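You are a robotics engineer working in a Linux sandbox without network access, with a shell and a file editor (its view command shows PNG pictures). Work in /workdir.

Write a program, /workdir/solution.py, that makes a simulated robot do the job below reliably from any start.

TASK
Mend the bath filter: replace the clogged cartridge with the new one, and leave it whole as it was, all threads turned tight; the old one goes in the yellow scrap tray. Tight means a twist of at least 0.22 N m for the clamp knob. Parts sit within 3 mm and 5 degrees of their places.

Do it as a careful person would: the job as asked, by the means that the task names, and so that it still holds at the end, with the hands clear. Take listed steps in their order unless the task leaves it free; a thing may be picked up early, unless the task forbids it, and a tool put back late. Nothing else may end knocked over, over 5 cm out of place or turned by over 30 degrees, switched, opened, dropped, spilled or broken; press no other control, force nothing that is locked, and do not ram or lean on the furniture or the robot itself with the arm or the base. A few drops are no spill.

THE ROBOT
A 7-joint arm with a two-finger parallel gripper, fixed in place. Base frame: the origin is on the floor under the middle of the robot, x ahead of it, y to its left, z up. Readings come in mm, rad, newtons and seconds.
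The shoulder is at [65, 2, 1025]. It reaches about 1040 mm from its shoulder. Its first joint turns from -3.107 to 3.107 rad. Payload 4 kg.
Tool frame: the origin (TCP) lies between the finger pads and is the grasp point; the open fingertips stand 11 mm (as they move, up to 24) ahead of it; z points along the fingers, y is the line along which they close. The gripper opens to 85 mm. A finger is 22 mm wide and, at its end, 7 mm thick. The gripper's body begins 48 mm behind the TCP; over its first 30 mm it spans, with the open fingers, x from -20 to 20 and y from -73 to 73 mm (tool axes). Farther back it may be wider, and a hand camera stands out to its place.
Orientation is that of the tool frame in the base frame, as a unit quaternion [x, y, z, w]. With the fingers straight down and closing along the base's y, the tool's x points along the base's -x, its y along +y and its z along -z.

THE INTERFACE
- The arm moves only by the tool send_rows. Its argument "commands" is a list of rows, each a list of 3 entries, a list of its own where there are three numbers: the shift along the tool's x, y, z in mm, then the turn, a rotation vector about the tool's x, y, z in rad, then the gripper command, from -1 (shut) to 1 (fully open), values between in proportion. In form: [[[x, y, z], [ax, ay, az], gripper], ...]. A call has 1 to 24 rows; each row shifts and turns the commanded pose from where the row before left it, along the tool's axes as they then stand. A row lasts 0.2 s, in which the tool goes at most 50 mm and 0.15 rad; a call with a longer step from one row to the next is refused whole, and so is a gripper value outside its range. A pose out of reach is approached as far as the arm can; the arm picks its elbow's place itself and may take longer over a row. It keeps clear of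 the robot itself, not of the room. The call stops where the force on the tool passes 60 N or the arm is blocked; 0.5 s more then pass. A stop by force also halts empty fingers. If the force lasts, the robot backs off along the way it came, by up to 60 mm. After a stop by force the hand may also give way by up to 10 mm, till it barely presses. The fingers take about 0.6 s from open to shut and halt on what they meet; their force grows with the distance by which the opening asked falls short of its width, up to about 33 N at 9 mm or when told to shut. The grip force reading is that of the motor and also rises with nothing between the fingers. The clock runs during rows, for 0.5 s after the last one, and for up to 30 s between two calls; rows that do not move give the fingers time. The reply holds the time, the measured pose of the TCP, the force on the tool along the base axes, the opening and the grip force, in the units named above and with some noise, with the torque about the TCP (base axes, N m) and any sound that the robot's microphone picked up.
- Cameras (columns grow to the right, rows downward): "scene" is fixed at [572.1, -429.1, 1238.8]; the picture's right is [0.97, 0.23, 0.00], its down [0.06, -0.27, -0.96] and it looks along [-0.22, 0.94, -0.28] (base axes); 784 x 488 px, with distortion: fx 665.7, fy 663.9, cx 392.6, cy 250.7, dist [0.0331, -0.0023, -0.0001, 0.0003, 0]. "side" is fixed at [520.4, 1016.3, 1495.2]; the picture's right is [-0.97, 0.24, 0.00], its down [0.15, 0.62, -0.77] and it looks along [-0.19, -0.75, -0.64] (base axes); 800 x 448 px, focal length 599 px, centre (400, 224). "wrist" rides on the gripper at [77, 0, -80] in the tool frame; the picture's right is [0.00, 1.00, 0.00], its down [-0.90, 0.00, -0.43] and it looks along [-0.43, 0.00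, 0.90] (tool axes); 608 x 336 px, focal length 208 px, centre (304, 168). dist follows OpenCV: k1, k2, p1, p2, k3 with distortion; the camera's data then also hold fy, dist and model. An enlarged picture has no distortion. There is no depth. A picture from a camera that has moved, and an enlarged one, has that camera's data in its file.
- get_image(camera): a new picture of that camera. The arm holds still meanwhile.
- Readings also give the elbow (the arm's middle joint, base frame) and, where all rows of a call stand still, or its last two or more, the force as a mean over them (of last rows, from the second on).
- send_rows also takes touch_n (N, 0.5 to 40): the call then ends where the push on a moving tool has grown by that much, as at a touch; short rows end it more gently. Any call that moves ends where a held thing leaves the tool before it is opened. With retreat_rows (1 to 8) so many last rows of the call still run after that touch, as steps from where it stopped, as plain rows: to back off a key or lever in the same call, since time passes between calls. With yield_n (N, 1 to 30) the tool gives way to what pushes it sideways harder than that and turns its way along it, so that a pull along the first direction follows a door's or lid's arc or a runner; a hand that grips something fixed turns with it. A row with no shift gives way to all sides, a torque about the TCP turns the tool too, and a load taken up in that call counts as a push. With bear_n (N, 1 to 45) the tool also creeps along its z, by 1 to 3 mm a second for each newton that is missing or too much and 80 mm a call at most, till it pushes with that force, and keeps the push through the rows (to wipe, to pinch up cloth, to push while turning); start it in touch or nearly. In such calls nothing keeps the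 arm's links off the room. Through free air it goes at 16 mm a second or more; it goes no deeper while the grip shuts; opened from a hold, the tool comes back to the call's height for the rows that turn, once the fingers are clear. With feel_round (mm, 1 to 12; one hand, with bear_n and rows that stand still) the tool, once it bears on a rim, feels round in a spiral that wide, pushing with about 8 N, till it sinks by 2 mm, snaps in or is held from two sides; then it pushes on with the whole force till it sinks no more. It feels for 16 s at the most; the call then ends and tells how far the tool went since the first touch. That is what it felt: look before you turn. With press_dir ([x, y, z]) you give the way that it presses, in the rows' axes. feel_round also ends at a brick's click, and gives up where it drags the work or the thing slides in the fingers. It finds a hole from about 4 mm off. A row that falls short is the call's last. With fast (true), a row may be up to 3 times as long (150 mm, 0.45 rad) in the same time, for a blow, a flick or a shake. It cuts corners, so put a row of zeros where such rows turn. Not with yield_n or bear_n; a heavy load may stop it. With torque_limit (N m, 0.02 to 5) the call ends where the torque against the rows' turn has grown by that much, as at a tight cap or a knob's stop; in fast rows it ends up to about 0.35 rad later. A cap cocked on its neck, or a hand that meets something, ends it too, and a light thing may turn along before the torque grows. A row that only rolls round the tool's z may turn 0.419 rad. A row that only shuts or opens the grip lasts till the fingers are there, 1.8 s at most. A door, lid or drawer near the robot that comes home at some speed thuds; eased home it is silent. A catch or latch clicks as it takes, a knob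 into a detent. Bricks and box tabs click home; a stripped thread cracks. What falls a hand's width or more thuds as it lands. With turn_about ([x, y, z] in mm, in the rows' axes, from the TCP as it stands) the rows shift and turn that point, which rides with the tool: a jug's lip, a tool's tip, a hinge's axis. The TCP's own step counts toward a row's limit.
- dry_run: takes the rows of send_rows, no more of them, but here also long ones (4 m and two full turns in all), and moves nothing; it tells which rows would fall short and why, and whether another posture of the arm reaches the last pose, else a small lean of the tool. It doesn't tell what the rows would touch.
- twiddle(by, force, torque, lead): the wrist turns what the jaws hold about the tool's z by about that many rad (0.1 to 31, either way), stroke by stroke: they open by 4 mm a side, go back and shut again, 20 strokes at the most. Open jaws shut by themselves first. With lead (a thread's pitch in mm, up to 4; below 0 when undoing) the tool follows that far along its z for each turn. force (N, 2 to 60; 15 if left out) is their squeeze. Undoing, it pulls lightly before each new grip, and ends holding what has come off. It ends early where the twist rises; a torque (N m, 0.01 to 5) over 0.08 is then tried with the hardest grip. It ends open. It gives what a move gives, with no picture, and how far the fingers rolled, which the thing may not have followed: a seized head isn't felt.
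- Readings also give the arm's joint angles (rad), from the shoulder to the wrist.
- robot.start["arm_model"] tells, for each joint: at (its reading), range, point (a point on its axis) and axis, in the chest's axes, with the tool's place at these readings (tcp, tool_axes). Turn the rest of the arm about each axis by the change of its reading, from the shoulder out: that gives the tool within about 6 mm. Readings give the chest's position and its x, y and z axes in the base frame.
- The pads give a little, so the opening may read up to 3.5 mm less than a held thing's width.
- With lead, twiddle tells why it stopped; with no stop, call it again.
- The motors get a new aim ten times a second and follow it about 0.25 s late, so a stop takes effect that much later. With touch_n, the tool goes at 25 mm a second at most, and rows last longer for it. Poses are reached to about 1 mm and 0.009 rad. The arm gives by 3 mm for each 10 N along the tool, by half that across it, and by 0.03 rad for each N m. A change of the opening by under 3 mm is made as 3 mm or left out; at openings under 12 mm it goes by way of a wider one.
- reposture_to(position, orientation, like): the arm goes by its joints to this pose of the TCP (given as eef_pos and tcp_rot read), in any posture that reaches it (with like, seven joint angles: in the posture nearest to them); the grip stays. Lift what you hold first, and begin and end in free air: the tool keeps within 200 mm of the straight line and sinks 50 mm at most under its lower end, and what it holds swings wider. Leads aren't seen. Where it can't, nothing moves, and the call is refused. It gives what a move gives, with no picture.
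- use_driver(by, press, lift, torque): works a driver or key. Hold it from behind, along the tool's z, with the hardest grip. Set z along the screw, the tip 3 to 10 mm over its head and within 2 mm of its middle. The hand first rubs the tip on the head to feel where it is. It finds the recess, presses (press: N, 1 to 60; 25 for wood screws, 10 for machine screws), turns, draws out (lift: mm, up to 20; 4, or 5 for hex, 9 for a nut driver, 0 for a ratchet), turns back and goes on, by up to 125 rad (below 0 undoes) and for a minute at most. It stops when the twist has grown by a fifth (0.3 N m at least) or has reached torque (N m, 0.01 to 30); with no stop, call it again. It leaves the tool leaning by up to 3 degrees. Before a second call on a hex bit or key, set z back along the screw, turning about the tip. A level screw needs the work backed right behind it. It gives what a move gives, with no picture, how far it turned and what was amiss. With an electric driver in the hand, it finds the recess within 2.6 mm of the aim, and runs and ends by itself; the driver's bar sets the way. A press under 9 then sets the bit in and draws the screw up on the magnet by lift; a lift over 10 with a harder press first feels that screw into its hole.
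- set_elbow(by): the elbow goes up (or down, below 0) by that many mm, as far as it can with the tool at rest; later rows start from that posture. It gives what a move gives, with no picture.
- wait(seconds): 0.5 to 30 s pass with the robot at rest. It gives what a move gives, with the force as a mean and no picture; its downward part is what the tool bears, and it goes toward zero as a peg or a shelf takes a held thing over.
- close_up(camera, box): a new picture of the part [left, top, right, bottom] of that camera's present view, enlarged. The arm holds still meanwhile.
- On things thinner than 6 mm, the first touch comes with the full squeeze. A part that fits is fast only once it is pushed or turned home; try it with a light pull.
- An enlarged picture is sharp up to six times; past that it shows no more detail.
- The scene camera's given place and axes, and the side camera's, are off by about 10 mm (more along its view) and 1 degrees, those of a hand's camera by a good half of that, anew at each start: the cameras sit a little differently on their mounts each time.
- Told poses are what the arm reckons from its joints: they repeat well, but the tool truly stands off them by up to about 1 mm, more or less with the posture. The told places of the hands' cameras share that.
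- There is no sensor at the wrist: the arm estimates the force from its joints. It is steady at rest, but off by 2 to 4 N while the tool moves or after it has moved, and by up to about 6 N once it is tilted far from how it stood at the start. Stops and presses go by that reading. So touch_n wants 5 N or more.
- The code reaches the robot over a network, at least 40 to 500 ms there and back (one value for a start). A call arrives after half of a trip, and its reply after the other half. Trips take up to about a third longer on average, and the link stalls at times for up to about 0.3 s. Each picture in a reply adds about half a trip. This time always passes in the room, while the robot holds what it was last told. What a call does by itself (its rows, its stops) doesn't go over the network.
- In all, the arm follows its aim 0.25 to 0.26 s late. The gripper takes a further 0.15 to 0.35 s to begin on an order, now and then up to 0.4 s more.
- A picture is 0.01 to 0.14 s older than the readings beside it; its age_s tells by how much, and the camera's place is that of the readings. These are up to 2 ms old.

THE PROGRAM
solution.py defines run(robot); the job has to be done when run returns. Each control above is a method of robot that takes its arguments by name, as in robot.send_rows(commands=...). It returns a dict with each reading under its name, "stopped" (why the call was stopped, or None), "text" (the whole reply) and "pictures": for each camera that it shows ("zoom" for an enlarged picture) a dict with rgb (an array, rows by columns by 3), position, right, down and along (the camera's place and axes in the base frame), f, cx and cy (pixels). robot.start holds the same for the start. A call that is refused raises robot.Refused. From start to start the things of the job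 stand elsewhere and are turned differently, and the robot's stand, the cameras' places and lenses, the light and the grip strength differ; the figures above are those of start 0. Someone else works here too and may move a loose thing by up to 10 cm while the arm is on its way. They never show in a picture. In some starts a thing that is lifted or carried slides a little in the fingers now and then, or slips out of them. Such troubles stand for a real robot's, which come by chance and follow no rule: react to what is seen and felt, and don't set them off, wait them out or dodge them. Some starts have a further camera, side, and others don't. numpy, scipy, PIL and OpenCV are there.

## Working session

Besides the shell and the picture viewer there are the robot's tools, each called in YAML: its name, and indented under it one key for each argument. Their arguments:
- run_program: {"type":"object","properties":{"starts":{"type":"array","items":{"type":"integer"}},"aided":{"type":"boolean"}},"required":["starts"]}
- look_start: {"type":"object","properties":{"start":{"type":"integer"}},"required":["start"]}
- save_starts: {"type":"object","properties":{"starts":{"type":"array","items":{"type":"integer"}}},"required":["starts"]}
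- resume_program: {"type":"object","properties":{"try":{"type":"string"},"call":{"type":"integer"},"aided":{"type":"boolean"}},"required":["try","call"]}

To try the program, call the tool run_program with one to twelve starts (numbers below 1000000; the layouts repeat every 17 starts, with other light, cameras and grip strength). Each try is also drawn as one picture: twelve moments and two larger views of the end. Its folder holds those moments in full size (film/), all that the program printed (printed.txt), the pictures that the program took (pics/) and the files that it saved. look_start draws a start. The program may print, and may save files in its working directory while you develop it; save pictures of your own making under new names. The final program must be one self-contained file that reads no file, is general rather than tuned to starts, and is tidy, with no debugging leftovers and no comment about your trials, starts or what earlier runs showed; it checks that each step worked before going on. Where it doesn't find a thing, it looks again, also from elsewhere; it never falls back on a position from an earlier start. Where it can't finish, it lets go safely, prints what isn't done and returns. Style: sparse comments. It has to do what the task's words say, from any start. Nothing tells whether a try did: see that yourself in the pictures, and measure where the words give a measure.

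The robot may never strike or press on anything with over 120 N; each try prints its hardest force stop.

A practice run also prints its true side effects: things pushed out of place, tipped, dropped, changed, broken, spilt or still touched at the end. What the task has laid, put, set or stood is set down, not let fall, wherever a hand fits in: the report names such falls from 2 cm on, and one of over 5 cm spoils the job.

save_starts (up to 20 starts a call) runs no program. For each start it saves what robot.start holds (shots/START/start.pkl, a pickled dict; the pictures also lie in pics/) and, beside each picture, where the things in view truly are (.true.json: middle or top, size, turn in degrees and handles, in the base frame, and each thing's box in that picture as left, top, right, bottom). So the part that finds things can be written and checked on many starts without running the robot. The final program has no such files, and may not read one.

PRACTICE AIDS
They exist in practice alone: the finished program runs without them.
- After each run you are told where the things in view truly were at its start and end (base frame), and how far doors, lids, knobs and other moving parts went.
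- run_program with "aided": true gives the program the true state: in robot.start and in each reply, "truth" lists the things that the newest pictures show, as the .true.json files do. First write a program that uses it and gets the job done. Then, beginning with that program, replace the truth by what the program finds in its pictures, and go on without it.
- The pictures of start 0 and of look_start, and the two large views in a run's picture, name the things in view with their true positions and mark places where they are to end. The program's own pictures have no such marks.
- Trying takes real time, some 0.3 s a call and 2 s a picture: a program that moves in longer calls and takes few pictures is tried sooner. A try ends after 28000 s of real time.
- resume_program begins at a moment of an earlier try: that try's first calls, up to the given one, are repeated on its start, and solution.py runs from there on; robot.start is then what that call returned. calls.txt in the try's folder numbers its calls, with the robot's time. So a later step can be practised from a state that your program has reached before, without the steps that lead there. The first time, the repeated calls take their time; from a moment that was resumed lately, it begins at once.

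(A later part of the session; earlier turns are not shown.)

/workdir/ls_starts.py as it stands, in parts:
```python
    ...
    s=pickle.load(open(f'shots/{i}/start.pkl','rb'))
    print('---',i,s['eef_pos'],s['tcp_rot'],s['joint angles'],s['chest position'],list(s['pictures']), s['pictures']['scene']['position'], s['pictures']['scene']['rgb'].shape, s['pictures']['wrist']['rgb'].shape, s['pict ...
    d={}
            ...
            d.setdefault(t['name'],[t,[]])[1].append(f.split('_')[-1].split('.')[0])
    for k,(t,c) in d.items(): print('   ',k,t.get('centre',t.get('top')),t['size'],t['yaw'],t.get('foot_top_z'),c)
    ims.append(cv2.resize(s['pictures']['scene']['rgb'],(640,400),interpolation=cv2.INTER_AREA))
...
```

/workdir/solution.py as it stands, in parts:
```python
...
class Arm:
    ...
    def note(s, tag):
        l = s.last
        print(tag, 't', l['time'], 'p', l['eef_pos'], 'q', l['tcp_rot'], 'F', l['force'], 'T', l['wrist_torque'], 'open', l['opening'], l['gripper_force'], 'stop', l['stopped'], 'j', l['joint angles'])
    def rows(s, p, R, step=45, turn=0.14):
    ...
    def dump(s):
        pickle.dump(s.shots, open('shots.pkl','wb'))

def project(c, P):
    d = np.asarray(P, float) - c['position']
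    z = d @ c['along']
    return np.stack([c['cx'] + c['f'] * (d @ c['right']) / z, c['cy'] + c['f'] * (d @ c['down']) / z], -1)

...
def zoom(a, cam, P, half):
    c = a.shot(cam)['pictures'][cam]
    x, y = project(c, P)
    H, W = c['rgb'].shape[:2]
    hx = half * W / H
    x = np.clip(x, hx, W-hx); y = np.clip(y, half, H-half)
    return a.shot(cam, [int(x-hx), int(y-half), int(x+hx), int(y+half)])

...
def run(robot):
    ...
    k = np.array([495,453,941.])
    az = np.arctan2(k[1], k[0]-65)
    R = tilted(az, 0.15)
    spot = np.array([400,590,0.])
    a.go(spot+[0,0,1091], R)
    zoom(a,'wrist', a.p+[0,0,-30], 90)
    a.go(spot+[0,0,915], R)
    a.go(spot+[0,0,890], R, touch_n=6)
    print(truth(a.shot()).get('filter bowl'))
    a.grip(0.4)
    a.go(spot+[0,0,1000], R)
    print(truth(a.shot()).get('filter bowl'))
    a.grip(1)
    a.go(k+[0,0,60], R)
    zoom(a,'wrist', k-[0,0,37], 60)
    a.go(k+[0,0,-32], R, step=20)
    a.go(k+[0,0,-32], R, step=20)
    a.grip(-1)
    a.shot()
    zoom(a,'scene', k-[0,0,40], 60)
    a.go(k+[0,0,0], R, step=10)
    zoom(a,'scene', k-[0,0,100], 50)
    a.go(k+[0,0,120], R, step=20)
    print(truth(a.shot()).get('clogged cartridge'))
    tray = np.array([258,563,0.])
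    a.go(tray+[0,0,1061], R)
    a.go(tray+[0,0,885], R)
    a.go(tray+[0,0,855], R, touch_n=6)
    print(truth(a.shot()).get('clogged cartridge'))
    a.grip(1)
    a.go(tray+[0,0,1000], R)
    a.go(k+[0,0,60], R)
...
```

View /tmp/m.png

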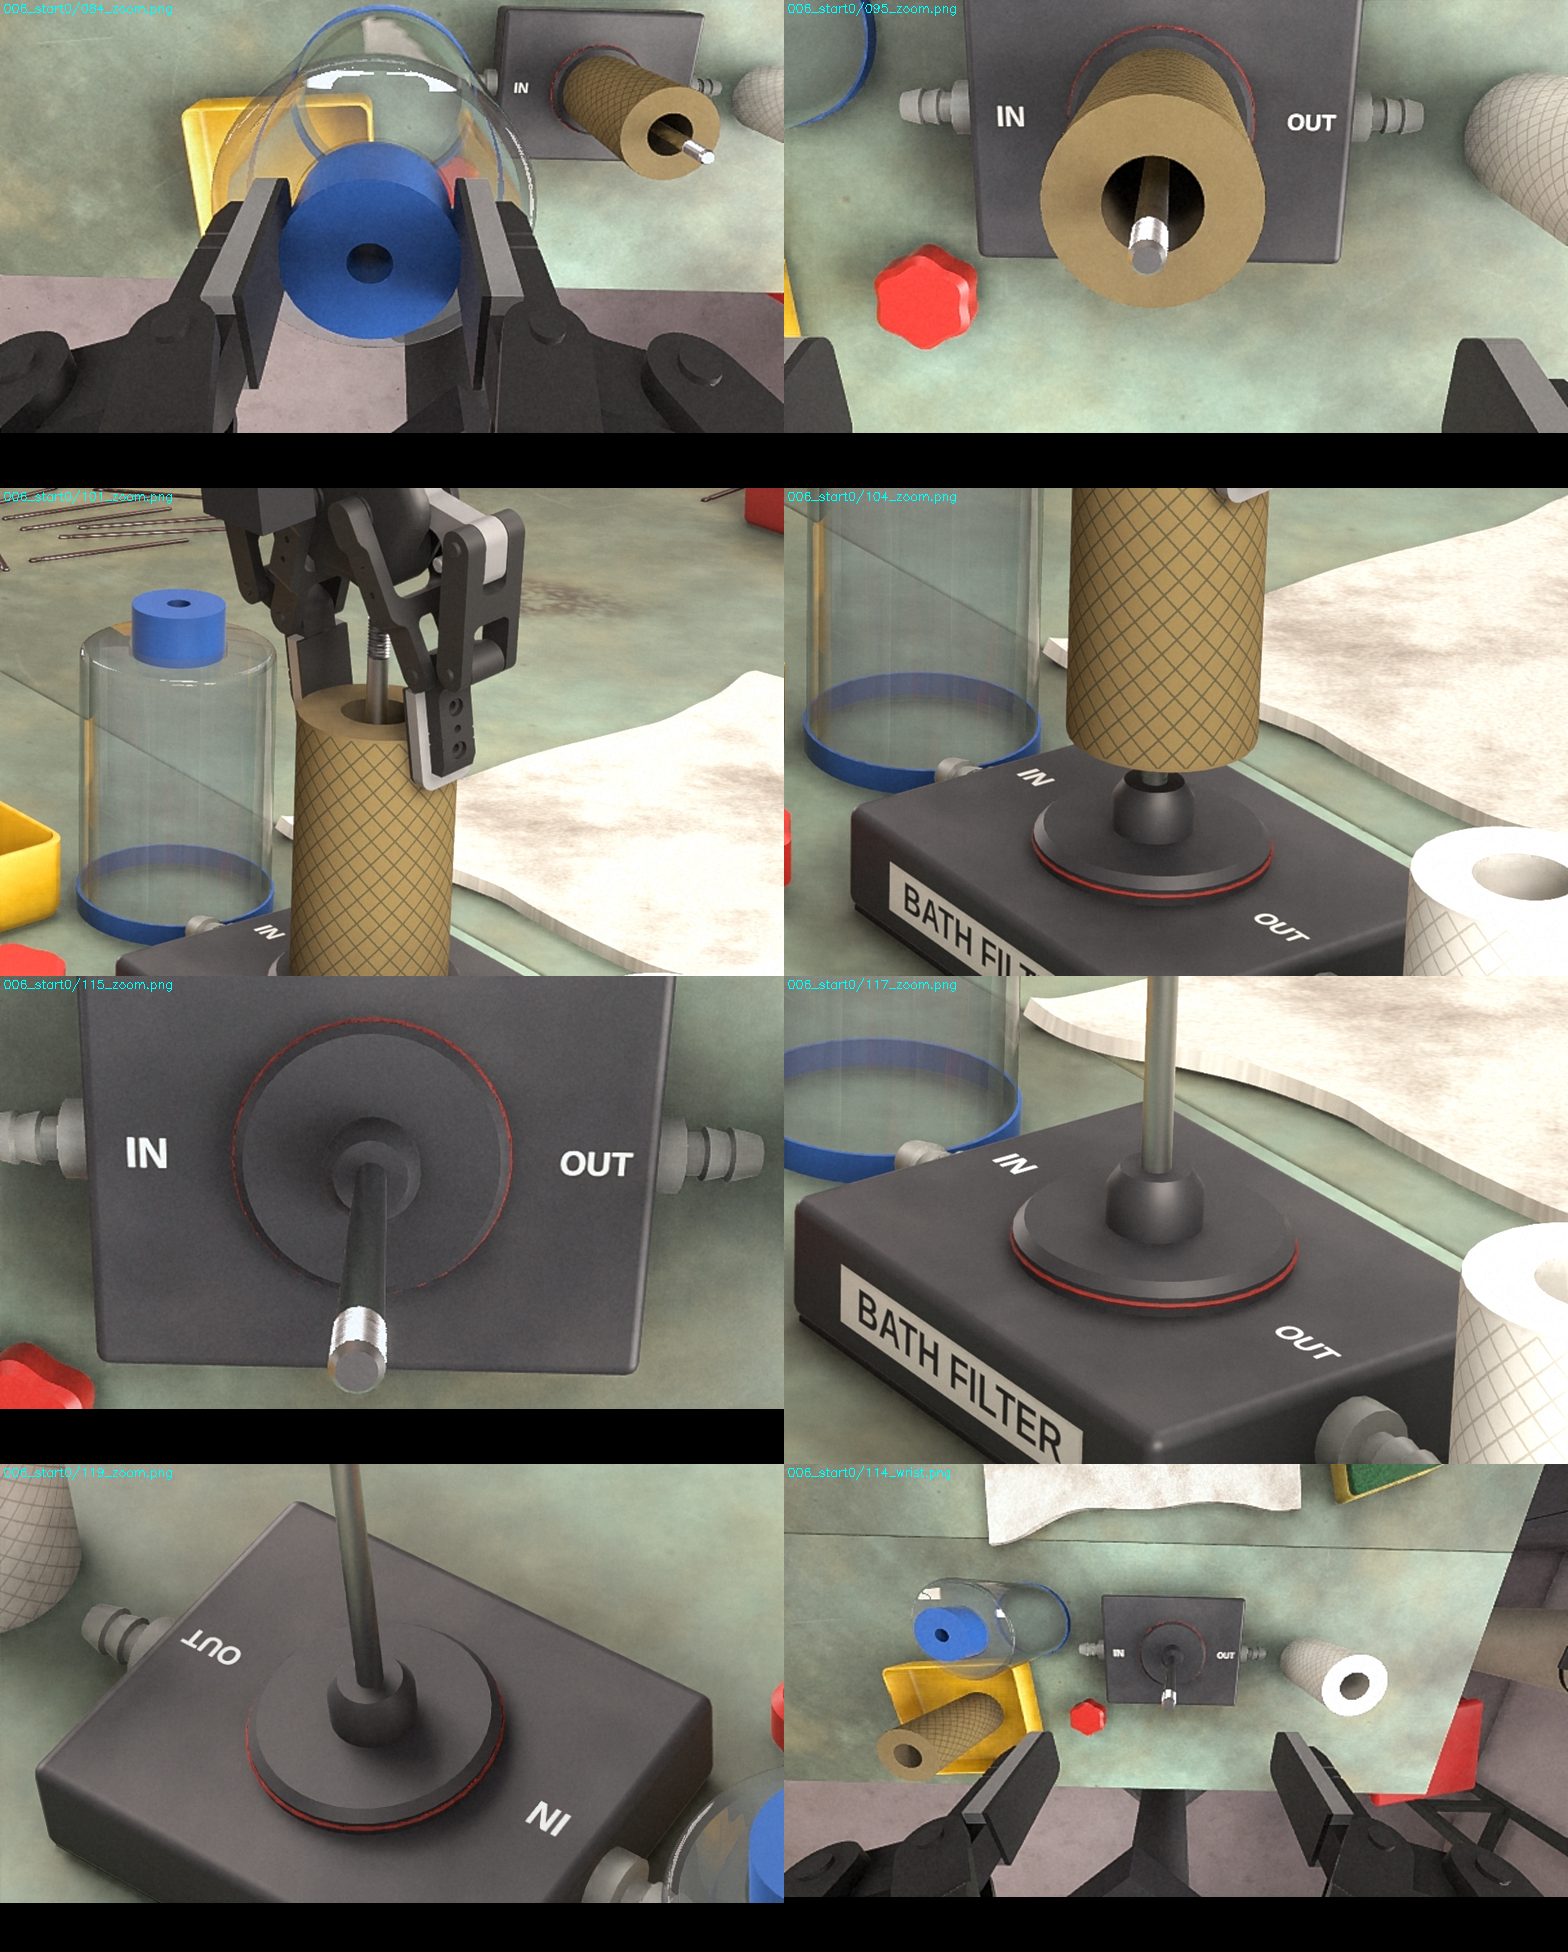

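```bash
cd /workdir; cat > dev/aid.py <<'E'
import numpy as np, pickle
from scipy.spatial.transform import Rotation as Rot
UP = np.array([0,0,1.]); SH = np.array([65,2,1025.])
def rz(a): return Rot.from_euler('z', a).as_matrix()
def aim(az, lean=0, roll=0):
    return rz(az) @ Rot.from_euler('y', -lean).as_matrix() @ rz(roll) @ np.diag([1., -1., -1.])
def bearing(p): return np.arctan2(p[1]-SH[1], p[0]-SH[0])
def reach(p, R): return np.linalg.norm(p - 310*R[:,2] - SH)
def project(c, P):
    d = np.asarray(P, float) - c['position']
    z = d @ c['along']
    return np.stack([c['cx'] + c['f'] * (d @ c['right']) / z, c['cy'] + c['f'] * (d @ c['down']) / z], -1)
class Arm:
    def __init__(s, robot):
        s.r = robot; s.last = robot.start; s.g = 1.0; s.shots=[]; s.sync(); s.T={}
    @property
    def p(s): return np.array(s.last['eef_pos'], float)
    @property
    def R(s): return Rot.from_quat(s.last['tcp_rot']).as_matrix()
    def sync(s): s.cp, s.cR = s.p, s.R
    def note(s, tag):
        l = s.last
        print(tag, 't', l['time'], 'p', l['eef_pos'], 'F', l['force'], 'T', l['wrist_torque'], 'open', l['opening'], l['gripper_force'], 'j', np.round(l['joint angles'],2).tolist(), {k:v for k,v in l.items() if v is not None and k not in ('text','time','eef_pos','tcp_rot','force','wrist_torque','opening','gripper_force','joint angles','elbow','chest position','chest axes','truth','pictures','mean force') and not k.startswith('joints allow')})
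    def go(s, p, R=None, step=45, turn=0.14, **kw):
        p = np.array(p, float); R = s.cR if R is None else R
        p0, R0 = s.cp, s.cR
        rv = Rot.from_matrix(R0.T @ R).as_rotvec()
        n = int(max(1, np.ceil(np.linalg.norm(p - p0) / step), np.ceil(np.linalg.norm(rv) / turn)))
        rows = [[((R0 @ Rot.from_rotvec(rv * i / n).as_matrix()).T @ (p - p0) / n).tolist(), (rv / n).tolist(), s.g] for i in range(n)]
        s.cp, s.cR = p, R
        for i in range(0, len(rows), 24):
            s.last = s.r.send_rows(commands=rows[i:i+24], **kw)
            if s.last['stopped'] or np.linalg.norm(s.p-p)>8 and i+24>=len(rows): s.sync(); break
        s.note('go ' + str(np.round(p,1)))
        return s.last['stopped']
    def settle(s, p, R):
        for i in range(3):
            e = p - s.p; E = R @ s.R.T
            if np.linalg.norm(e) < 0.6 and Rot.from_matrix(E).magnitude() < 0.005: break
            s.go(s.cp + e, E @ s.cR)
        s.cp, s.cR = p, R
    def grip(s, w):
        s.g = w/42.5-1
        s.last = s.r.send_rows(commands=[[[0,0,0],[0,0,0],s.g]])
        s.note('grip')
    def shot(s, tag, cam='wrist', box=None):
        r = s.r.get_image(camera=cam) if box is None else s.r.close_up(camera=cam, box=box)
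        c = list(r['pictures'].values())[0]
        s.shots.append(dict(tag=tag, cam=c, truth=r.get('truth'), p=s.p, R=s.R, opening=s.last['opening'], joints=s.last['joint angles']))
        for t in r.get('truth',[]): s.T[t['name']]=t
        return c
    def zoom(s, tag, P, half):
        c = dict(position=s.p+s.R@[77,0,-80], right=s.R@[0,1,0], down=s.R@[-.9026,0,-.4305], along=s.R@[-.4305,0,.9026], f=208.3,cx=304,cy=168)
        x, y = project(c, P); h = min(168, max(28, half*208.3/((P-c['position'])@c['along'])))
        hx = min(304,h*608/336)
        x = np.clip(x, hx, 608-hx); y = np.clip(y, h, 336-h)
        return s.shot(tag, 'wrist', [int(x-hx), int(y-h), int(x+hx), int(y+h)])
    def where(s, n):
        t = s.T[n]; return np.array([*t['centre'][:2], t['foot_top_z'][1]])
    def held(s, n, tag):
        s.zoom(tag, s.p-[0,0,25], 55)
        t = s.T[n]; print('  HELD', tag, t['centre'], t['tilt'], t['yaw'], np.round(np.array(t['centre'])-s.p,1))
        if np.linalg.norm(np.array(t['centre'])-s.p)>95 or s.last['opening']<20:
            s.shot('lost'); s.shot('lost','scene'); raise RuntimeError('lost')

def run(robot):
    a = Arm(robot)
    try: job(a, robot)
    except RuntimeError as e: print(e)
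    finally: pickle.dump(a.shots, open('shots.pkl','wb'))

def job(a, robot):
    for t in robot.start['truth']: a.T[t['name']]=t
    k = a.where('clamp knob'); az = bearing(k)
    ray = np.array([np.cos(az), np.sin(az), 0])
    R = aim(az, 0.35); p = SH + ray*(np.linalg.norm((k-SH)[:2])-60); p[2]=1130
    a.last = robot.reposture_to(position=p.tolist(), orientation=Rot.from_matrix(R).as_quat().tolist(), like=[az,0.5,0,1.1,0,1.3,0]); a.cp,a.cR=p,R
    a.note('survey'); a.shot('survey')
    for i,(lean, roll, h) in enumerate([(0.4,0,110),(0,0,60),(0,2.0,30),(0,-2.0,30),(0,0,30)]):
        R = aim(az, lean, roll)
        if abs(roll)>1 and roll<0: a.go(k+h*UP, aim(az))
        a.go(k+h*UP, R); a.zoom('cal', k, 32)
    R = aim(az)
    a.go(k+4*UP, R, step=15); a.settle(k+4*UP, R)
    a.shot('atknob')
    for i in range(3):
        a.last = robot.twiddle(by=-31, force=20, lead=-1.25); a.note('twiddle'); a.sync()
        if a.last['opening'] < 45: break
    a.g=-1
    a.held('clamp knob','knob0')
    a.go(k+65*UP, step=15); a.go(k+65*UP, R)
    a.held('clamp knob','knob1')
    u = np.array([1,-1,0])/2**.5; v = np.array([1,1,0])/2**.5
    def carry(n, spot, R, h, zfloor=760):
        a.go([*spot[:2], a.cp[2]], R)
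        a.held(n, 'over')
        d = a.p[2]-a.T[n]['foot_top_z'][0]
        a.go([*spot[:2], zfloor+d+12], R)
        a.held(n, 'low')
        a.go([*spot[:2], zfloor+d-12], R, touch_n=6)
    def fetch(n, R, dz, w, up):
        for i in range(3):
            P = a.where(n)
            Rn = R(P)
            a.go([*P[:2], max(a.cp[2],1000)] if i==0 else [*P[:2], P[2]+60], Rn)
            if i==0: a.shot('high '+n); P=a.where(n); a.go([*P[:2], P[2]+60], Rn)
            a.zoom('pre '+n, P, 45)
            if np.linalg.norm(a.where(n)-P)<3: break
            print('  MOVED', n, P, a.where(n))
        a.grip(w)
        a.go(P+dz*UP, Rn, step=20); a.settle(P+dz*UP, Rn)
        a.zoom('at '+n, P, 45)
        if np.linalg.norm(a.where(n)-P)>3: print('  MOVED LATE', n, P, a.where(n))
        a.grip(0)
        a.held(n, 'got '+n)
        a.go(a.cp+25*UP, step=10)
        a.go([*a.cp[:2], up], step=25)
        a.held(n, 'up '+n)
    def leaned(P, z, lo=0.12):
        for t in np.arange(lo,0.8,0.02):
            if reach(np.array([*P[:2], z]), aim(bearing(P), t))<718: return aim(bearing(P), t)
    ks = k - 135*u - 95*v
    carry('clamp knob', ks, aim(bearing(ks)), 26)
    a.grip(62); a.go([*a.cp[:2], 1000]); a.shot('parked knob')
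    Rb = leaned(k, 1100)
    fetch('filter bowl', lambda P: Rb, 10, 62, 1095)
    bs = k - 165*u + 70*v
    carry('filter bowl', bs, Rot.from_euler('z', bearing(bs)-az).as_matrix()@leaned(k,1100) if 0 else Rb, 132)
    a.grip(62); a.go([*a.cp[:2], 1000]); a.shot('parked bowl')
    fetch('clogged cartridge', lambda P: Rb, -4, 85, 1055)
    a.shot('tray')
    tr = np.array(a.T['yellow scrap tray']['top'])
    carry('clogged cartridge', tr, Rb, 100, 764)
    a.grip(85); a.go([*a.cp[:2], 1000]); a.shot('parked old')
    fetch('new cartridge', lambda P: leaned(P,1055), -4, 85, 1055)
    lean = np.arccos(-a.cR[2,2]); R = aim(az, lean)
    a.go([*k[:2], 1055], R); a.held('new cartridge','over stud')
    a.go([*k[:2], 930], R, step=20); a.settle(a.cp, R); a.held('new cartridge','on stud')
    a.go([*k[:2], 885], R, touch_n=8); a.held('new cartridge','seated')
    a.grip(85); a.go([*k[:2], 1000]); a.zoom('fitted', k-50*UP, 50); print(a.T['new cartridge'])
    fetch('filter bowl', lambda P: Rb, 10, 62, 1095)
    a.go([*k[:2], 1095], Rb); a.held('filter bowl','over stud')
    a.go([*k[:2], 985], Rb, step=20); a.settle(a.cp, Rb); a.held('filter bowl','on stud')
    a.go([*k[:2], 925], Rb, touch_n=8); a.held('filter bowl','seated')
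    a.grip(62); a.go([*k[:2], 1000]); a.zoom('fitted', k-26*UP, 50); print(a.T['filter bowl'])
    fetch('clamp knob', lambda P: aim(bearing(P)), 2, 62, 1000)
    R = aim(az, 0, 2.0)
    a.go([*k[:2], 1000], R); a.held('clamp knob','over stud')
    a.go([*k[:2], 975], R, step=20); a.settle(a.cp, R); a.held('clamp knob','on stud')
    a.go([*k[:2], 955], R, touch_n=6); a.held('clamp knob','seated')
    a.last = robot.send_rows(commands=[[[0,0,0],[0,0,0.2],-1]]*20, bear_n=6); a.note('start'); a.sync(); a.held('clamp knob','started')
    for i in range(3):
        a.last = robot.twiddle(by=31, force=20, lead=1.25, torque=0.4); a.note('twiddle'); a.sync()
        a.shot('tw'); print(a.T['clamp knob'])
        if a.last['stopped']: break
    a.g=1
    a.go(a.cp+70*UP); a.zoom('end', k, 40); print(a.T['clamp knob'])
E
cp dev/aid.py solution.py
```

```text
(no output)
```

run_program:
  starts: [0]
  aided: true

```text
start 0: the program ran to its end; ended at 242 s after 26 calls; force stops 0; side effects: none; picture: runs/007_start0/film.png
truly, at the start (base frame, mm): new cartridge middle [600.0, 332.0, 810.0], turned 74.0 degrees; filter bowl middle [495.0, 453.0, 862.0], turned -45.0 degrees; clamp knob middle [495.0, 453.0, 941.0], turned -45.0 degrees; clogged cartridge middle [495.0, 453.0, 854.0], turned -45.0 degrees; yellow scrap tray top [258.0, 563.0, 764.0], turned -41.0 degrees
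truly, at the end (base frame, mm): new cartridge middle [600.0, 332.0, 810.0], turned 74.0 degrees; filter bowl middle [495.0, 453.0, 862.0], turned -45.0 degrees; clamp knob middle [495.0, 453.0, 948.0], turned -56.0 degrees; clogged cartridge middle [495.0, 453.0, 854.0], turned -45.0 degrees; yellow scrap tray top [258.0, 563.0, 764.0], turned -41.0 degrees; filter base middle [495.0, 453.0, 850.0], turned -45.0 degrees; yellow scrap tray middle [258.0, 563.0, 777.0], turned -41.0 degrees; sponge middle [778.0, 453.0, 776.0]; stained cotton rag middle [677.0, 697.0, 763.0], its own corners [[432.0, 668.0, 767.0], [690.0, 468.0, 764.0], [900.0, 718.0, 765.0], [642.0, 918.0, 763.0]], 100% lying open
-0.3, 1.7] T [-0.02, -0.07, -0.06] open 85.2 0.1 j [0.76, 0.36, -0.06, 1.2, 0.03, 1.23, -0.02] {}
go [ 495.  453. 1064.] t 9.3 p [495.6, 453.3, 1064.3] F [0.5, -1.5, 2.0] T [0.18, 0.04, 0.1] open 85.2 0.0 j [0.76, 0.49, -0.06, 1.22, 0.03, 1.03, -0.02] {}
go [ 495.  453. 1014.] t 10.7 p [495.3, 453.6, 1014.9] F [0.5, -0.6, 2.2] T [0.07, 0.02, 0.15] open 85.2 0.0 j [0.79, 0.84, -0.04, 0.68, 0.03, 1.62, -0.01] {}
go [495. 453. 984.] t 14.5 p [495.2, 452.7, 984.2] F [0.9, 0.2, 1.8] T [-0.08, 0.08, 0.12] open 85.2 0.0 j [0.67, 0.88, -0.41, 0.75, 0.32, 1.56, 1.86] {}
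go [495. 453. 984.] t 18.3 p [495.1, 453.7, 984.9] F [-0.2, 0.0, 0.6] T [0.08, -0.2, 0.15] open 85.2 0.1 j [0.79, 0.84, -0.04, 0.76, 0.03, 1.54, -0.01] {}
go [495. 453. 984.] t 22.0 p [494.7, 453.2, 983.7] F [0.2, 0.6, 1.5] T [-0.02, 0.04, 0.11] open 85.2 0.1 j [0.92, 0.85, 0.34, 0.77, -0.25, 1.55, -1.88] {}
go [495. 453. 984.] t 25.8 p [495.2, 452.7, 983.6] F [0.1, -0.1, 2.2] T [0.13, 0.15, 0.22] open 85.2 0.0 j [0.78, 0.85, -0.06, 0.76, 0.05, 1.54, -0.01] {}
go [495. 453. 958.] t 27.0 p [495.0, 452.7, 957.2] F [0.3, -0.6, 1.4] T [0.11, -0.03, 0.29] open 85.2 0.1 j [0.78, 0.85, -0.06, 0.83, 0.05, 1.46, -0.02] {}
go [495.  453.3 958.8] t 27.8 p [494.9, 453.5, 958.5] F [0.2, -0.1, 1.4] T [0.11, 0.05, 0.11] open 85.2 0.1 j [0.78, 0.85, -0.06, 0.83, 0.04, 1.46, -0.01] {}
go [495.1 452.8 958.3] t 28.6 p [495.2, 452.8, 958.5] F [0.5, -0.1, 0.7] T [0.13, 0.12, -0.09] open 85.2 0.0 j [0.78, 0.85, -0.06, 0.83, 0.05, 1.46, -0.02] {}
twiddle t 91.9 p [494.7, 454.0, 962.2] F [-0.3, 0.3, 0.3] T [0.14, -0.07, 0.02] open 62.0 0.1 j [0.58, 0.92, -0.66, 0.82, 0.5, 1.52, 2.74] {'fingers rolled': -12.392, 'strokes': 5}
twiddle t 162.6 p [494.1, 453.2, 965.9] F [-0.5, -0.2, 0.5] T [0.09, -0.14, 0.07] open 62.0 0.0 j [0.59, 0.92, -0.66, 0.79, 0.5, 1.54, 2.75] {'fingers rolled': -12.566, 'strokes': 5}
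twiddle t 234.8 p [494.2, 453.5, 969.4] F [0.1, -0.4, 0.3] T [0.16, 0.02, 0.15] open 62.8 0.1 j [0.59, 0.92, -0.64, 0.79, 0.49, 1.55, 2.75] {'fingers rolled': -12.566, 'strokes': 5}
  HELD knob0 [495.0, 453.0, 948.0] 0 -56.0 [  0.8  -0.5 -21.4]
go [ 495.  453. 1019.] t 236.4 p [495.0, 452.8, 1018.9] F [-0.8, -0.6, 0.1] T [0.08, -0.11, 0.1] open 0.0 26.4 j [0.62, 0.91, -0.64, 0.64, 0.49, 1.69, 2.79] {}
go [ 495.  453. 1019.] t 241.4 p [494.6, 452.8, 1019.5] F [1.1, 0.2, 0.4] T [0.02, 0.2, 0.23] open 0.0 26.9 j [0.76, 0.85, -0.13, 0.65, 0.1, 1.65, -0.04] {}
  HELD knob1 [495.0, 453.0, 948.0] 0 -56.0 [  0.4   0.2 -71.5]
lost
```

```bash
cd /workdir; python3 - <<'E'
s=open('dev/aid.py').read()
s=s.replace("""    for i in range(3):
        a.last = robot.twiddle(by=-31, force=20, lead=-1.25); a.note('twiddle'); a.sync()
        if a.last['opening'] < 45: break
""","""    rolled=0
    for i in range(8):
        a.last = robot.twiddle(by=-31, force=20, lead=-1.25); a.note('twiddle'); a.sync()
        if a.last['opening'] < 45: break
        rolled-=a.last['fingers rolled']; a.g=a.last['opening']/42.5-1
        a.go(k+(4+rolled/6.283*1.25)*UP, aim(az,0,np.arctan2(*(aim(az).T@a.R)[[0,0],[1,0]])))
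""")
s=s.replace("""    for i in range(3):
        a.last = robot.twiddle(by=31""","""    for i in range(8):
        a.last = robot.twiddle(by=31""")
open('dev/aid.py','w').write(s)
E
cp dev/aid.py solution.py
```

```text
(no output)
```

run_program:
  starts: [0]
  aided: true

```text
start 0: the program crashed; ended at 306 s after 74 calls; force stops 0; side effects: bf clogged is still touched; picture: runs/008_start0/film.png
truly, at the start (base frame, mm): new cartridge middle [600.0, 332.0, 810.0], turned 74.0 degrees; filter bowl middle [495.0, 453.0, 862.0], turned -45.0 degrees; clamp knob middle [495.0, 453.0, 941.0], turned -45.0 degrees; clogged cartridge middle [495.0, 453.0, 854.0], turned -45.0 degrees; yellow scrap tray top [258.0, 563.0, 764.0], turned -41.0 degrees
truly, at the end (base frame, mm): new cartridge middle [600.0, 332.0, 810.0], turned 74.0 degrees; filter bowl middle [428.0, 618.0, 826.0], turned -46.0 degrees; clamp knob middle [334.0, 479.0, 773.0], turned -32.0 degrees; clogged cartridge middle [495.0, 452.0, 1009.0], turned -45.0 degrees; yellow scrap tray top [252.0, 569.0, 764.0], turned -42.0 degrees; filter base middle [495.0, 453.0, 850.0], turned -45.0 degrees; yellow scrap tray middle [252.0, 569.0, 777.0], turned -42.0 degrees; sponge middle [778.0, 453.0, 776.0]; stained cotton rag middle [677.0, 697.0, 763.0], its own corners [[432.0, 668.0, 767.0], [690.0, 468.0, 764.0], [900.0, 718.0, 765.0], [642.0, 918.0, 763.0]], 100% lying open
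85.3 p [428.0, 619.6, 902.0] F [-0.8, -0.9, 1.7] T [0.2, -0.21, 0.09] open 62.4 0.1 j [1.02, 1.08, -0.09, 0.54, 0.12, 1.41, -0.27] {}
go [ 428.   619.6 1000. ] t 289.1 p [426.8, 617.4, 999.0] F [-0.9, -0.3, -0.1] T [0.06, -0.1, -0.05] open 62.4 0.1 j [1.05, 1.16, 0.44, 0.04, -0.41, 1.83, -0.22] {}
go [ 495.  453. 1000.] t 291.9 p [494.2, 453.4, 998.4] F [-0.9, -1.0, 1.6] T [0.05, -0.13, 0.09] open 62.4 0.0 j [1.0, 0.74, 0.45, 0.97, -0.32, 1.37, 0.18] {}
go [495. 453. 964.] t 293.6 p [495.3, 452.8, 964.6] F [-0.5, -0.2, 1.5] T [0.05, -0.15, -0.06] open 62.4 0.1 j [1.01, 0.76, 0.46, 1.05, -0.34, 1.28, 0.2] {}
grip t 295.8 p [494.8, 453.0, 963.3] F [-0.4, 0.6, 1.4] T [-0.13, -0.13, -0.1] open 85.2 0.1 j [1.01, 0.76, 0.46, 1.05, -0.34, 1.27, 0.2] {}
go [495. 453. 900.] t 297.4 p [494.7, 452.3, 899.1] F [-1.5, -0.3, 2.1] T [0.15, -0.26, 0.02] open 85.2 0.1 j [1.01, 0.81, 0.43, 1.17, -0.35, 1.11, 0.22] {}
go [495.3 453.7 900.9] t 298.2 p [495.5, 453.7, 900.0] F [-0.6, -1.3, 2.2] T [0.22, -0.01, 0.11] open 85.2 0.0 j [1.01, 0.81, 0.43, 1.17, -0.35, 1.12, 0.23] {}
go [494.8 453.  900.9] t 299.0 p [494.9, 452.1, 901.1] F [0.1, -0.9, 1.0] T [-0.01, 0.03, 0.01] open 85.2 0.1 j [1.0, 0.81, 0.43, 1.16, -0.35, 1.13, 0.22] {}
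go [494.9 453.9 899.8] t 299.8 p [494.5, 453.6, 899.4] F [0.3, -0.7, 1.0] T [0.18, 0.02, 0.02] open 85.2 0.0 j [1.01, 0.81, 0.43, 1.17, -0.35, 1.11, 0.22] {}
grip t 301.9 p [494.5, 453.7, 899.2] F [0.0, -0.8, 1.3] T [0.17, -0.05, 0.06] open 56.0 32.6 j [1.01, 0.81, 0.43, 1.17, -0.35, 1.11, 0.22] {}
  HELD got clogged cartridge [495.0, 452.0, 854.0] 0 -45.0 [  0.5  -1.7 -45.2]
go [495. 453. 925.] t 303.3 p [494.8, 453.1, 924.7] F [-0.2, -1.6, 1.0] T [0.29, 0.01, -0.03] open 56.0 32.2 j [1.01, 0.78, 0.43, 1.13, -0.34, 1.17, 0.21] {}
go [ 495.  453. 1055.] t 305.2 p [494.5, 453.1, 1053.6] F [0.0, -0.9, -0.2] T [0.06, -0.12, 0.04] open 56.0 32.2 j [0.98, 0.73, 0.45, 0.8, -0.31, 1.54, 0.15] {}
  HELD up clogged cartridge [495.0, 452.0, 1008.0] 0 -45.0 [  0.5  -1.1 -45.6]
Traceback (most recent call last):
  File "solution.py", line 68, in run
    try: job(a, robot)
         ~~~^^^^^^^^^^
  File "solution.py", line 135, in job
    tr = np.array(a.T['yellow scrap tray']['top'])
                  ~~~~~~~~~~~~~~~~~~~~~~~~^^^^^^^
KeyError: 'top'
```

```bash
cd /workdir; cut -c1-260 runs/008_start0/printed.txt | grep -v '^go.*{}$' | cut -c1-330
```

```text
survey t 8.1 p [453.6, 409.4, 1129.8] F [-1.3, -0.8, 2.4] T [0.01, -0.14, 0.0] open 85.2 0.1 j [0.75, 0.36, -0.09, 1.21, 0.04, 1.22, -0.02] {}
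twiddle t 107.9 p [494.4, 454.2, 961.9] F [-0.5, -0.3, 0.8] T [0.04, -0.19, 0.12] open 62.0 0.1 j [0.6, 0.93, -0.64, 0.8, 0.51, 1.54, 2.74] {'fingers rolled': -15.533, 'strokes': 6}
twiddle t 180.0 p [494.6, 453.7, 965.3] F [0.2, -0.5, 1.2] T [0.15, -0.01, 0.07] open 62.0 0.2 j [0.57, 0.92, -0.67, 0.81, 0.5, 1.52, 2.76] {'fingers rolled': -12.566, 'strokes': 5}
twiddle t 248.9 p [493.4, 453.4, 972.4] F [0.1, 0.2, 0.3] T [0.04, 0.02, -0.01] open 42.0 32.3 j [0.58, 0.92, -0.67, 0.8, 0.5, 1.54, 2.76] {'stopped': 'it has come off its thread and is still held', 'fingers rolled': -12.566, 'strokes': 5}
  HELD knob0 [494.0, 453.0, 954.0] 0 124.0 [  0.6  -0.4 -18.4]
  HELD knob1 [496.0, 452.0, 1000.0] 1 -47.0 [  0.8  -1.  -18.5]
  HELD over [333.0, 480.0, 1001.0] 1 -32.0 [  0.3  -1.2 -17.8]
  HELD low [334.0, 479.0, 786.0] 1 -32.0 [  1.   -1.1 -18.3]
go [332.4 481.3 779.8] t 261.7 p [332.9, 480.7, 791.3] F [0.7, 0.3, 1.5] T [0.09, 0.08, 0.19] open 42.0 32.8 j [0.95, 0.85, -0.18, 1.43, 0.18, 0.87, -0.12] {'stopped': "stopped in row 1: the force on the tool changed by as much as was asked; the commanded pose
grip t 263.6 p [333.0, 480.7, 791.3] F [0.9, 0.3, 1.1] T [0.1, 0.09, 0.2] open 62.0 0.1 j [0.95, 0.85, -0.18, 1.43, 0.18, 0.87, -0.12] {}
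grip t 269.0 p [494.9, 453.4, 987.1] F [-0.1, -0.6, 1.3] T [0.18, -0.05, 0.02] open 62.0 0.1 j [0.74, 0.74, -0.15, 0.97, 0.11, 1.32, -0.06] {}
grip t 274.8 p [495.0, 453.8, 938.0] F [-0.5, -0.1, 1.4] T [0.08, -0.09, 0.09] open 38.0 32.5 j [0.73, 0.76, -0.15, 1.09, 0.12, 1.18, -0.06] {}
  HELD got filter bowl [495.0, 453.0, 862.0] 0 -45.0 [  0.   -0.8 -76. ]
  HELD up filter bowl [495.0, 453.0, 1019.0] 0 -45.0 [  0.3  -0.8 -75.6]
go [ 427.8  619.2 1095. ] t 280.1 p [459.7, 536.7, 1093.9] F [-0.3, -0.9, -0.5] T [0.21, -0.1, 0.13] open 38.0 33.1 j [0.93, 1.02, -0.1, 0.04, 0.11, 1.96, -0.12] {'out of reach, approached as far as the arm can': 'row 3 (row 3: joint 4 at its end (1 is at the 
  HELD over [460.0, 536.0, 1018.0] 0 -45.0 [  0.3  -0.7 -75.9]
  HELD low [428.0, 618.0, 838.0] 0 -46.0 [ -0.3  -1.7 -77.9]
go [427.8 619.2 889.9] t 284.1 p [428.0, 619.6, 902.0] F [-0.9, -1.3, 1.5] T [0.17, -0.28, 0.09] open 38.0 32.7 j [1.02, 1.08, -0.09, 0.54, 0.12, 1.41, -0.27] {'stopped': "stopped in row 1: the force on the tool changed by as much as was asked; the commanded p
grip t 285.3 p [428.0, 619.6, 902.0] F [-0.8, -0.9, 1.7] T [0.2, -0.21, 0.09] open 62.4 0.1 j [1.02, 1.08, -0.09, 0.54, 0.12, 1.41, -0.27] {}
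grip t 295.8 p [494.8, 453.0, 963.3] F [-0.4, 0.6, 1.4] T [-0.13, -0.13, -0.1] open 85.2 0.1 j [1.01, 0.76, 0.46, 1.05, -0.34, 1.27, 0.2] {}
grip t 301.9 p [494.5, 453.7, 899.2] F [0.0, -0.8, 1.3] T [0.17, -0.05, 0.06] open 56.0 32.6 j [1.01, 0.81, 0.43, 1.17, -0.35, 1.11, 0.22] {}
  HELD got clogged cartridge [495.0, 452.0, 854.0] 0 -45.0 [  0.5  -1.7 -45.2]
  HELD up clogged cartridge [495.0, 452.0, 1008.0] 0 -45.0 [  0.5  -1.1 -45.6]
Traceback (most recent call last):
  File "solution.py", line 68, in run
    try: job(a, robot)
         ~~~^^^^^^^^^^
  File "solution.py", line 135, in job
    tr = np.array(a.T['yellow scrap tray']['top'])
                  ~~~~~~~~~~~~~~~~~~~~~~~~^^^^^^^
KeyError: 'top'
```

```bash
cd /workdir; cat > dev/ortho.py <<'E'
import pickle, json, numpy as np, cv2
from PIL import Image
def project(c, P):
    d = np.asarray(P, float) - c['position']
    z = d @ c['along']
    return np.stack([c['cx'] + c['f'] * (d @ c['right']) / z, c['cy'] + c['f'] * (d @ c['down']) / z], -1)
u = np.array([1,-1,0])/2**.5; v = np.array([1,1,0])/2**.5
out=[]
for i in range(16):
    s=pickle.load(open(f'shots/{i}/start.pkl','rb'))
    T={t['name']:t for t in json.load(open(f'shots/{i}/pics/000_side.true.json'))['things']}
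    k=np.array(T['clamp knob']['centre']); k[2]=760
    U,V=np.meshgrid(np.arange(-600,540,2.5),np.arange(360,-340,-2.5))
    P=k+U[...,None]*u+V[...,None]*v
    c=s['pictures']['side']; q=project(c,P).astype(np.float32)
    im=cv2.remap(c['rgb'],q[...,0],q[...,1],cv2.INTER_LINEAR)
    r=np.hypot(P[...,0]-65,P[...,1]-2)
    for rr in (650,720): im[abs(r-rr)<1.5]=(255,0,255)
    cv2.putText(im,str(i),(3,14),0,0.5,(0,255,255),1)
    out.append(im)
    print(i,[(n[:6],np.round([(np.array(t.get('centre',t.get('top')))-k)@a for a in (u,v)])) for n,t in T.items() if n[:3] in('new','yel')])
Image.fromarray(np.vstack([np.hstack(out[i:i+4]) for i in range(0,16,4)])).save('/tmp/m.png')
E
python3 dev/ortho.py
```

```text
0 [('new ca', array([160., -11.])), ('yellow', array([-245.,  -90.]))]
1 [('new ca', array([272., -66.])), ('yellow', array([-229.,  -61.]))]
2 [('new ca', array([194., -26.])), ('yellow', array([-227.,   -9.]))]
3 [('new ca', array([217.,   5.])), ('yellow', array([-248.,  -78.]))]
4 [('new ca', array([178.,  38.])), ('yellow', array([-274.,  -49.]))]
5 [('new ca', array([161.,  59.])), ('yellow', array([-259.,    4.]))]
6 [('new ca', array([174., -64.])), ('yellow', array([-217.,  -35.]))]
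7 [('new ca', array([ 152., -128.])), ('yellow', array([-221.,    8.]))]
8 [('new ca', array([287.,  64.])), ('yellow', array([-245.,  -42.]))]
9 [('new ca', array([232.,  37.])), ('yellow', array([-223.,  -78.]))]
10 [('new ca', array([230., -93.])), ('yellow', array([-244.,  -87.]))]
11 [('new ca', array([252.,  17.])), ('yellow', array([-256.,  -54.]))]
12 [('new ca', array([210.,  42.])), ('yellow', array([-247.,  -48.]))]
13 [('new ca', array([182.,  28.])), ('yellow', array([-282.,  -26.]))]
14 [('new ca', array([221.,  51.])), ('yellow', array([-272.,  -17.]))]
15 [('new ca', array([193.,   2.])), ('yellow', array([-257.,  -57.]))]
```

View /tmp/m.png

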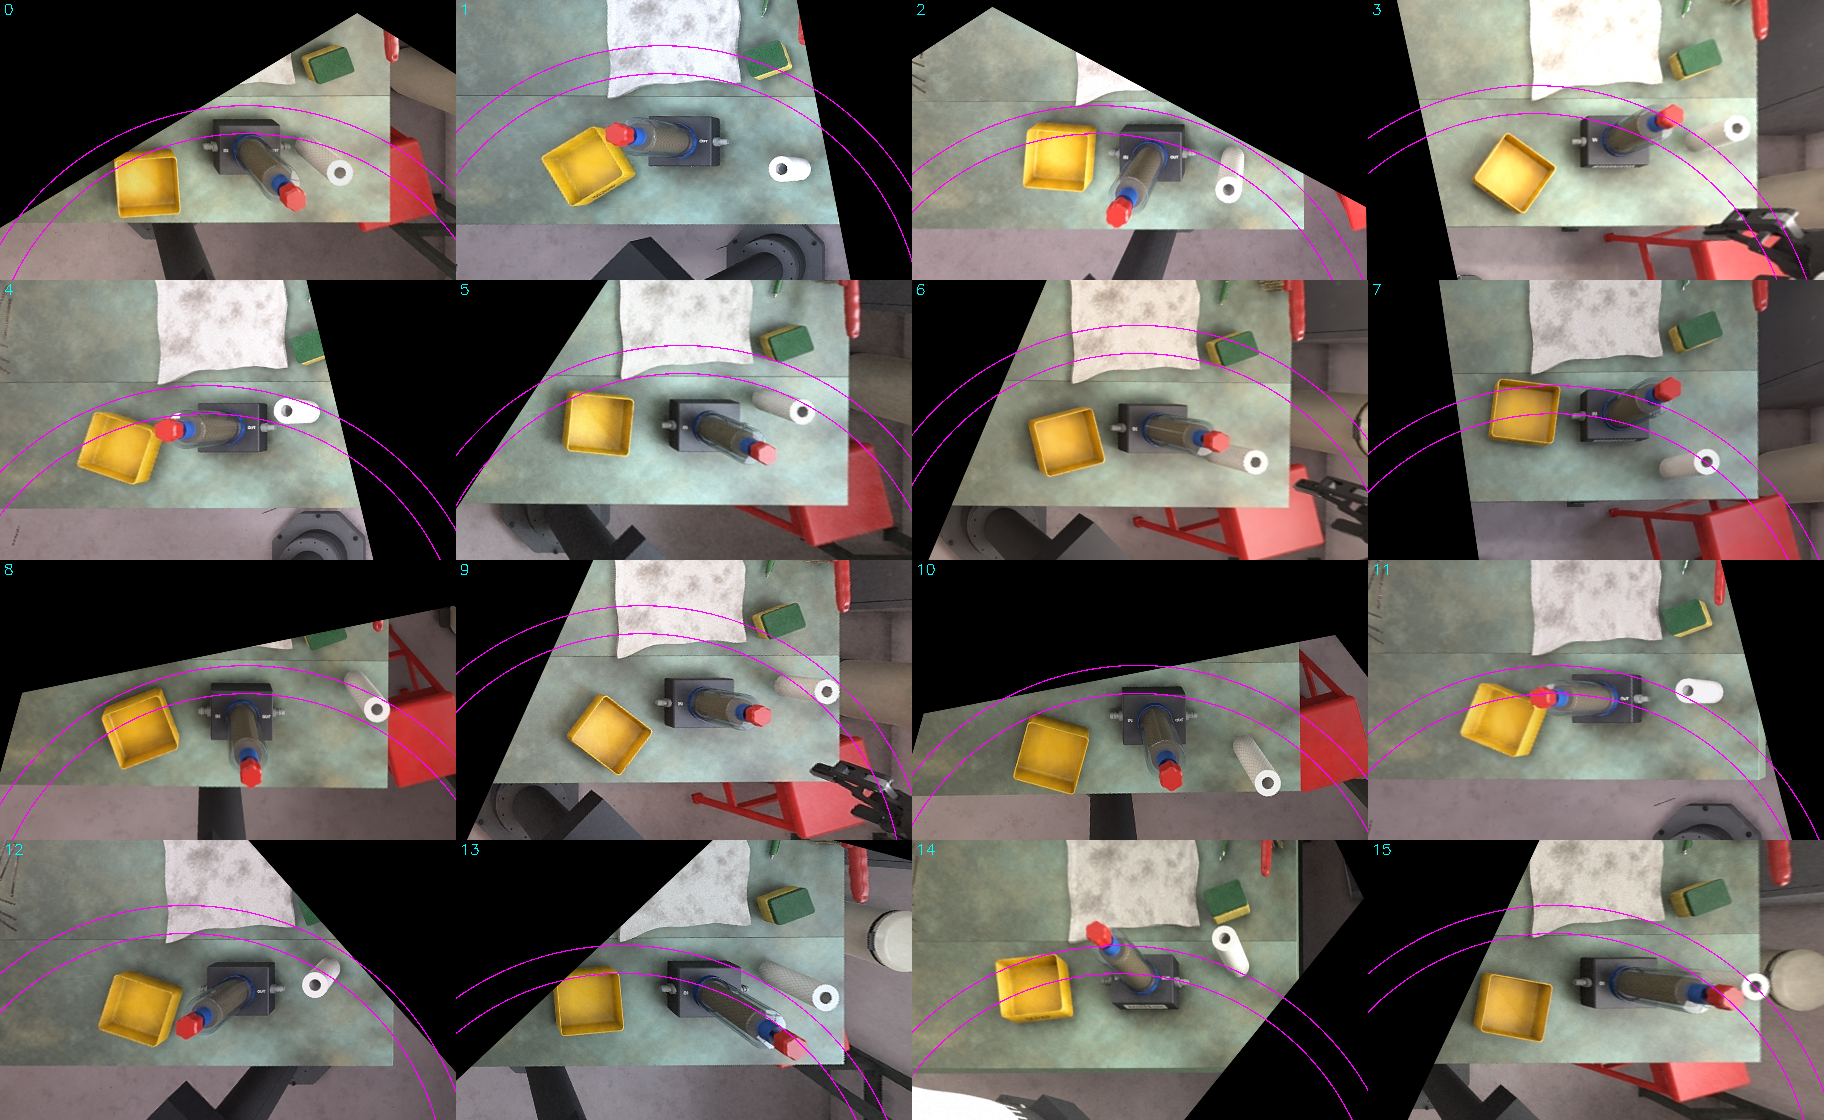

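```bash
cd /workdir; python3 - <<'E'
s=open('dev/aid.py').read()
i=s.index("    R = aim(az)\n    a.go(k+4*UP"); j=s.index("    a.held('clamp knob','knob0')")
s=s[:i]+"""    r0 = -1.57; r0 += (np.radians(a.T['clamp knob']['yaw']+30) - az - r0 + np.pi/6) % (np.pi/3) - np.pi/6
    R = aim(az,0,r0)
    a.go(k+30*UP, R); a.grip(58)
    a.go(k+4*UP, R, step=15); a.settle(k+4*UP, R)
    a.zoom('atknob', k, 35)
    Z=[0,0,0]; op=54/42.5-1
    for i in range(20):
        a.last = robot.send_rows(commands=[[Z,Z,-1]]+[[Z,[0,0,-np.pi/8],-1]]*8+[[[0,0,-0.6],Z,-1],[Z,Z,-1]]); a.note('turn')
        z0=a.p[2]
        a.last = robot.send_rows(commands=[[[0,0,-3],Z,-1],[Z,Z,-1]]); a.note('pull')
        if a.p[2]-z0>2 and a.last['force'][2]>-4: break
        a.last = robot.send_rows(commands=[[[0,0,3],Z,-1],[Z,Z,op]]+[[Z,[0,0,np.pi/8],op]]*8)
    a.g=-1; a.sync(); R=aim(az)
"""+s[j:]
s=s.replace("""    ks = k - 135*u - 95*v
""","""    def tray():
        t=a.T['yellow scrap tray']; return np.array(t.get('top',t.get('centre')))
    def spot(extra):
        U,V=np.meshgrid(np.arange(-500,360,5.),np.arange(-200,130,5.)); P=k+U[...,None]*u+V[...,None]*v
        d=lambda q:np.linalg.norm((P-q)[...,:2],axis=-1)
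        c=np.min([V+200+25,365-U,130-V,np.hypot(np.maximum(abs(U)-105,0),np.maximum(abs(V)-60,0)),d(tray())-100,d(a.where('new cartridge'))-50]+[d(q)-r for q,r in extra],0)
        sc=np.minimum(c,90)-0.02*d(k)-np.maximum(d(SH)-660,0)
        return P.reshape(-1,3)[sc.argmax()]
    bs = spot([]); ks = spot([(bs,70)])
""")
s=s.replace("    bs = k - 165*u + 70*v\n","")
s=s.replace("Rot.from_euler('z', bearing(bs)-az).as_matrix()@leaned(k,1100) if 0 else Rb","rz(bearing(bs)-az)@Rb")
s=s.replace("Rb = leaned(k, 1100)","Rb = leaned(k, 1115)")
s=s.replace("tr = np.array(a.T['yellow scrap tray']['top'])","tr = tray()").replace("carry('clogged cartridge', tr, Rb, 100, 764)","carry('clogged cartridge', tr, rz(bearing(tr)-az)@Rb, 100, 764)")
s=s.replace("""    fetch('filter bowl', lambda P: Rb, 10, 62, 1095)
    a.go([*k[:2], 1095], Rb)""","""    fetch('filter bowl', lambda P: rz(bearing(P)-az)@Rb, 10, 62, 1095)
    a.go([*k[:2], 1095], Rb)""")
open('dev/aid.py','w').write(s)
E
cp dev/aid.py solution.py
```

```text
(no output)
```

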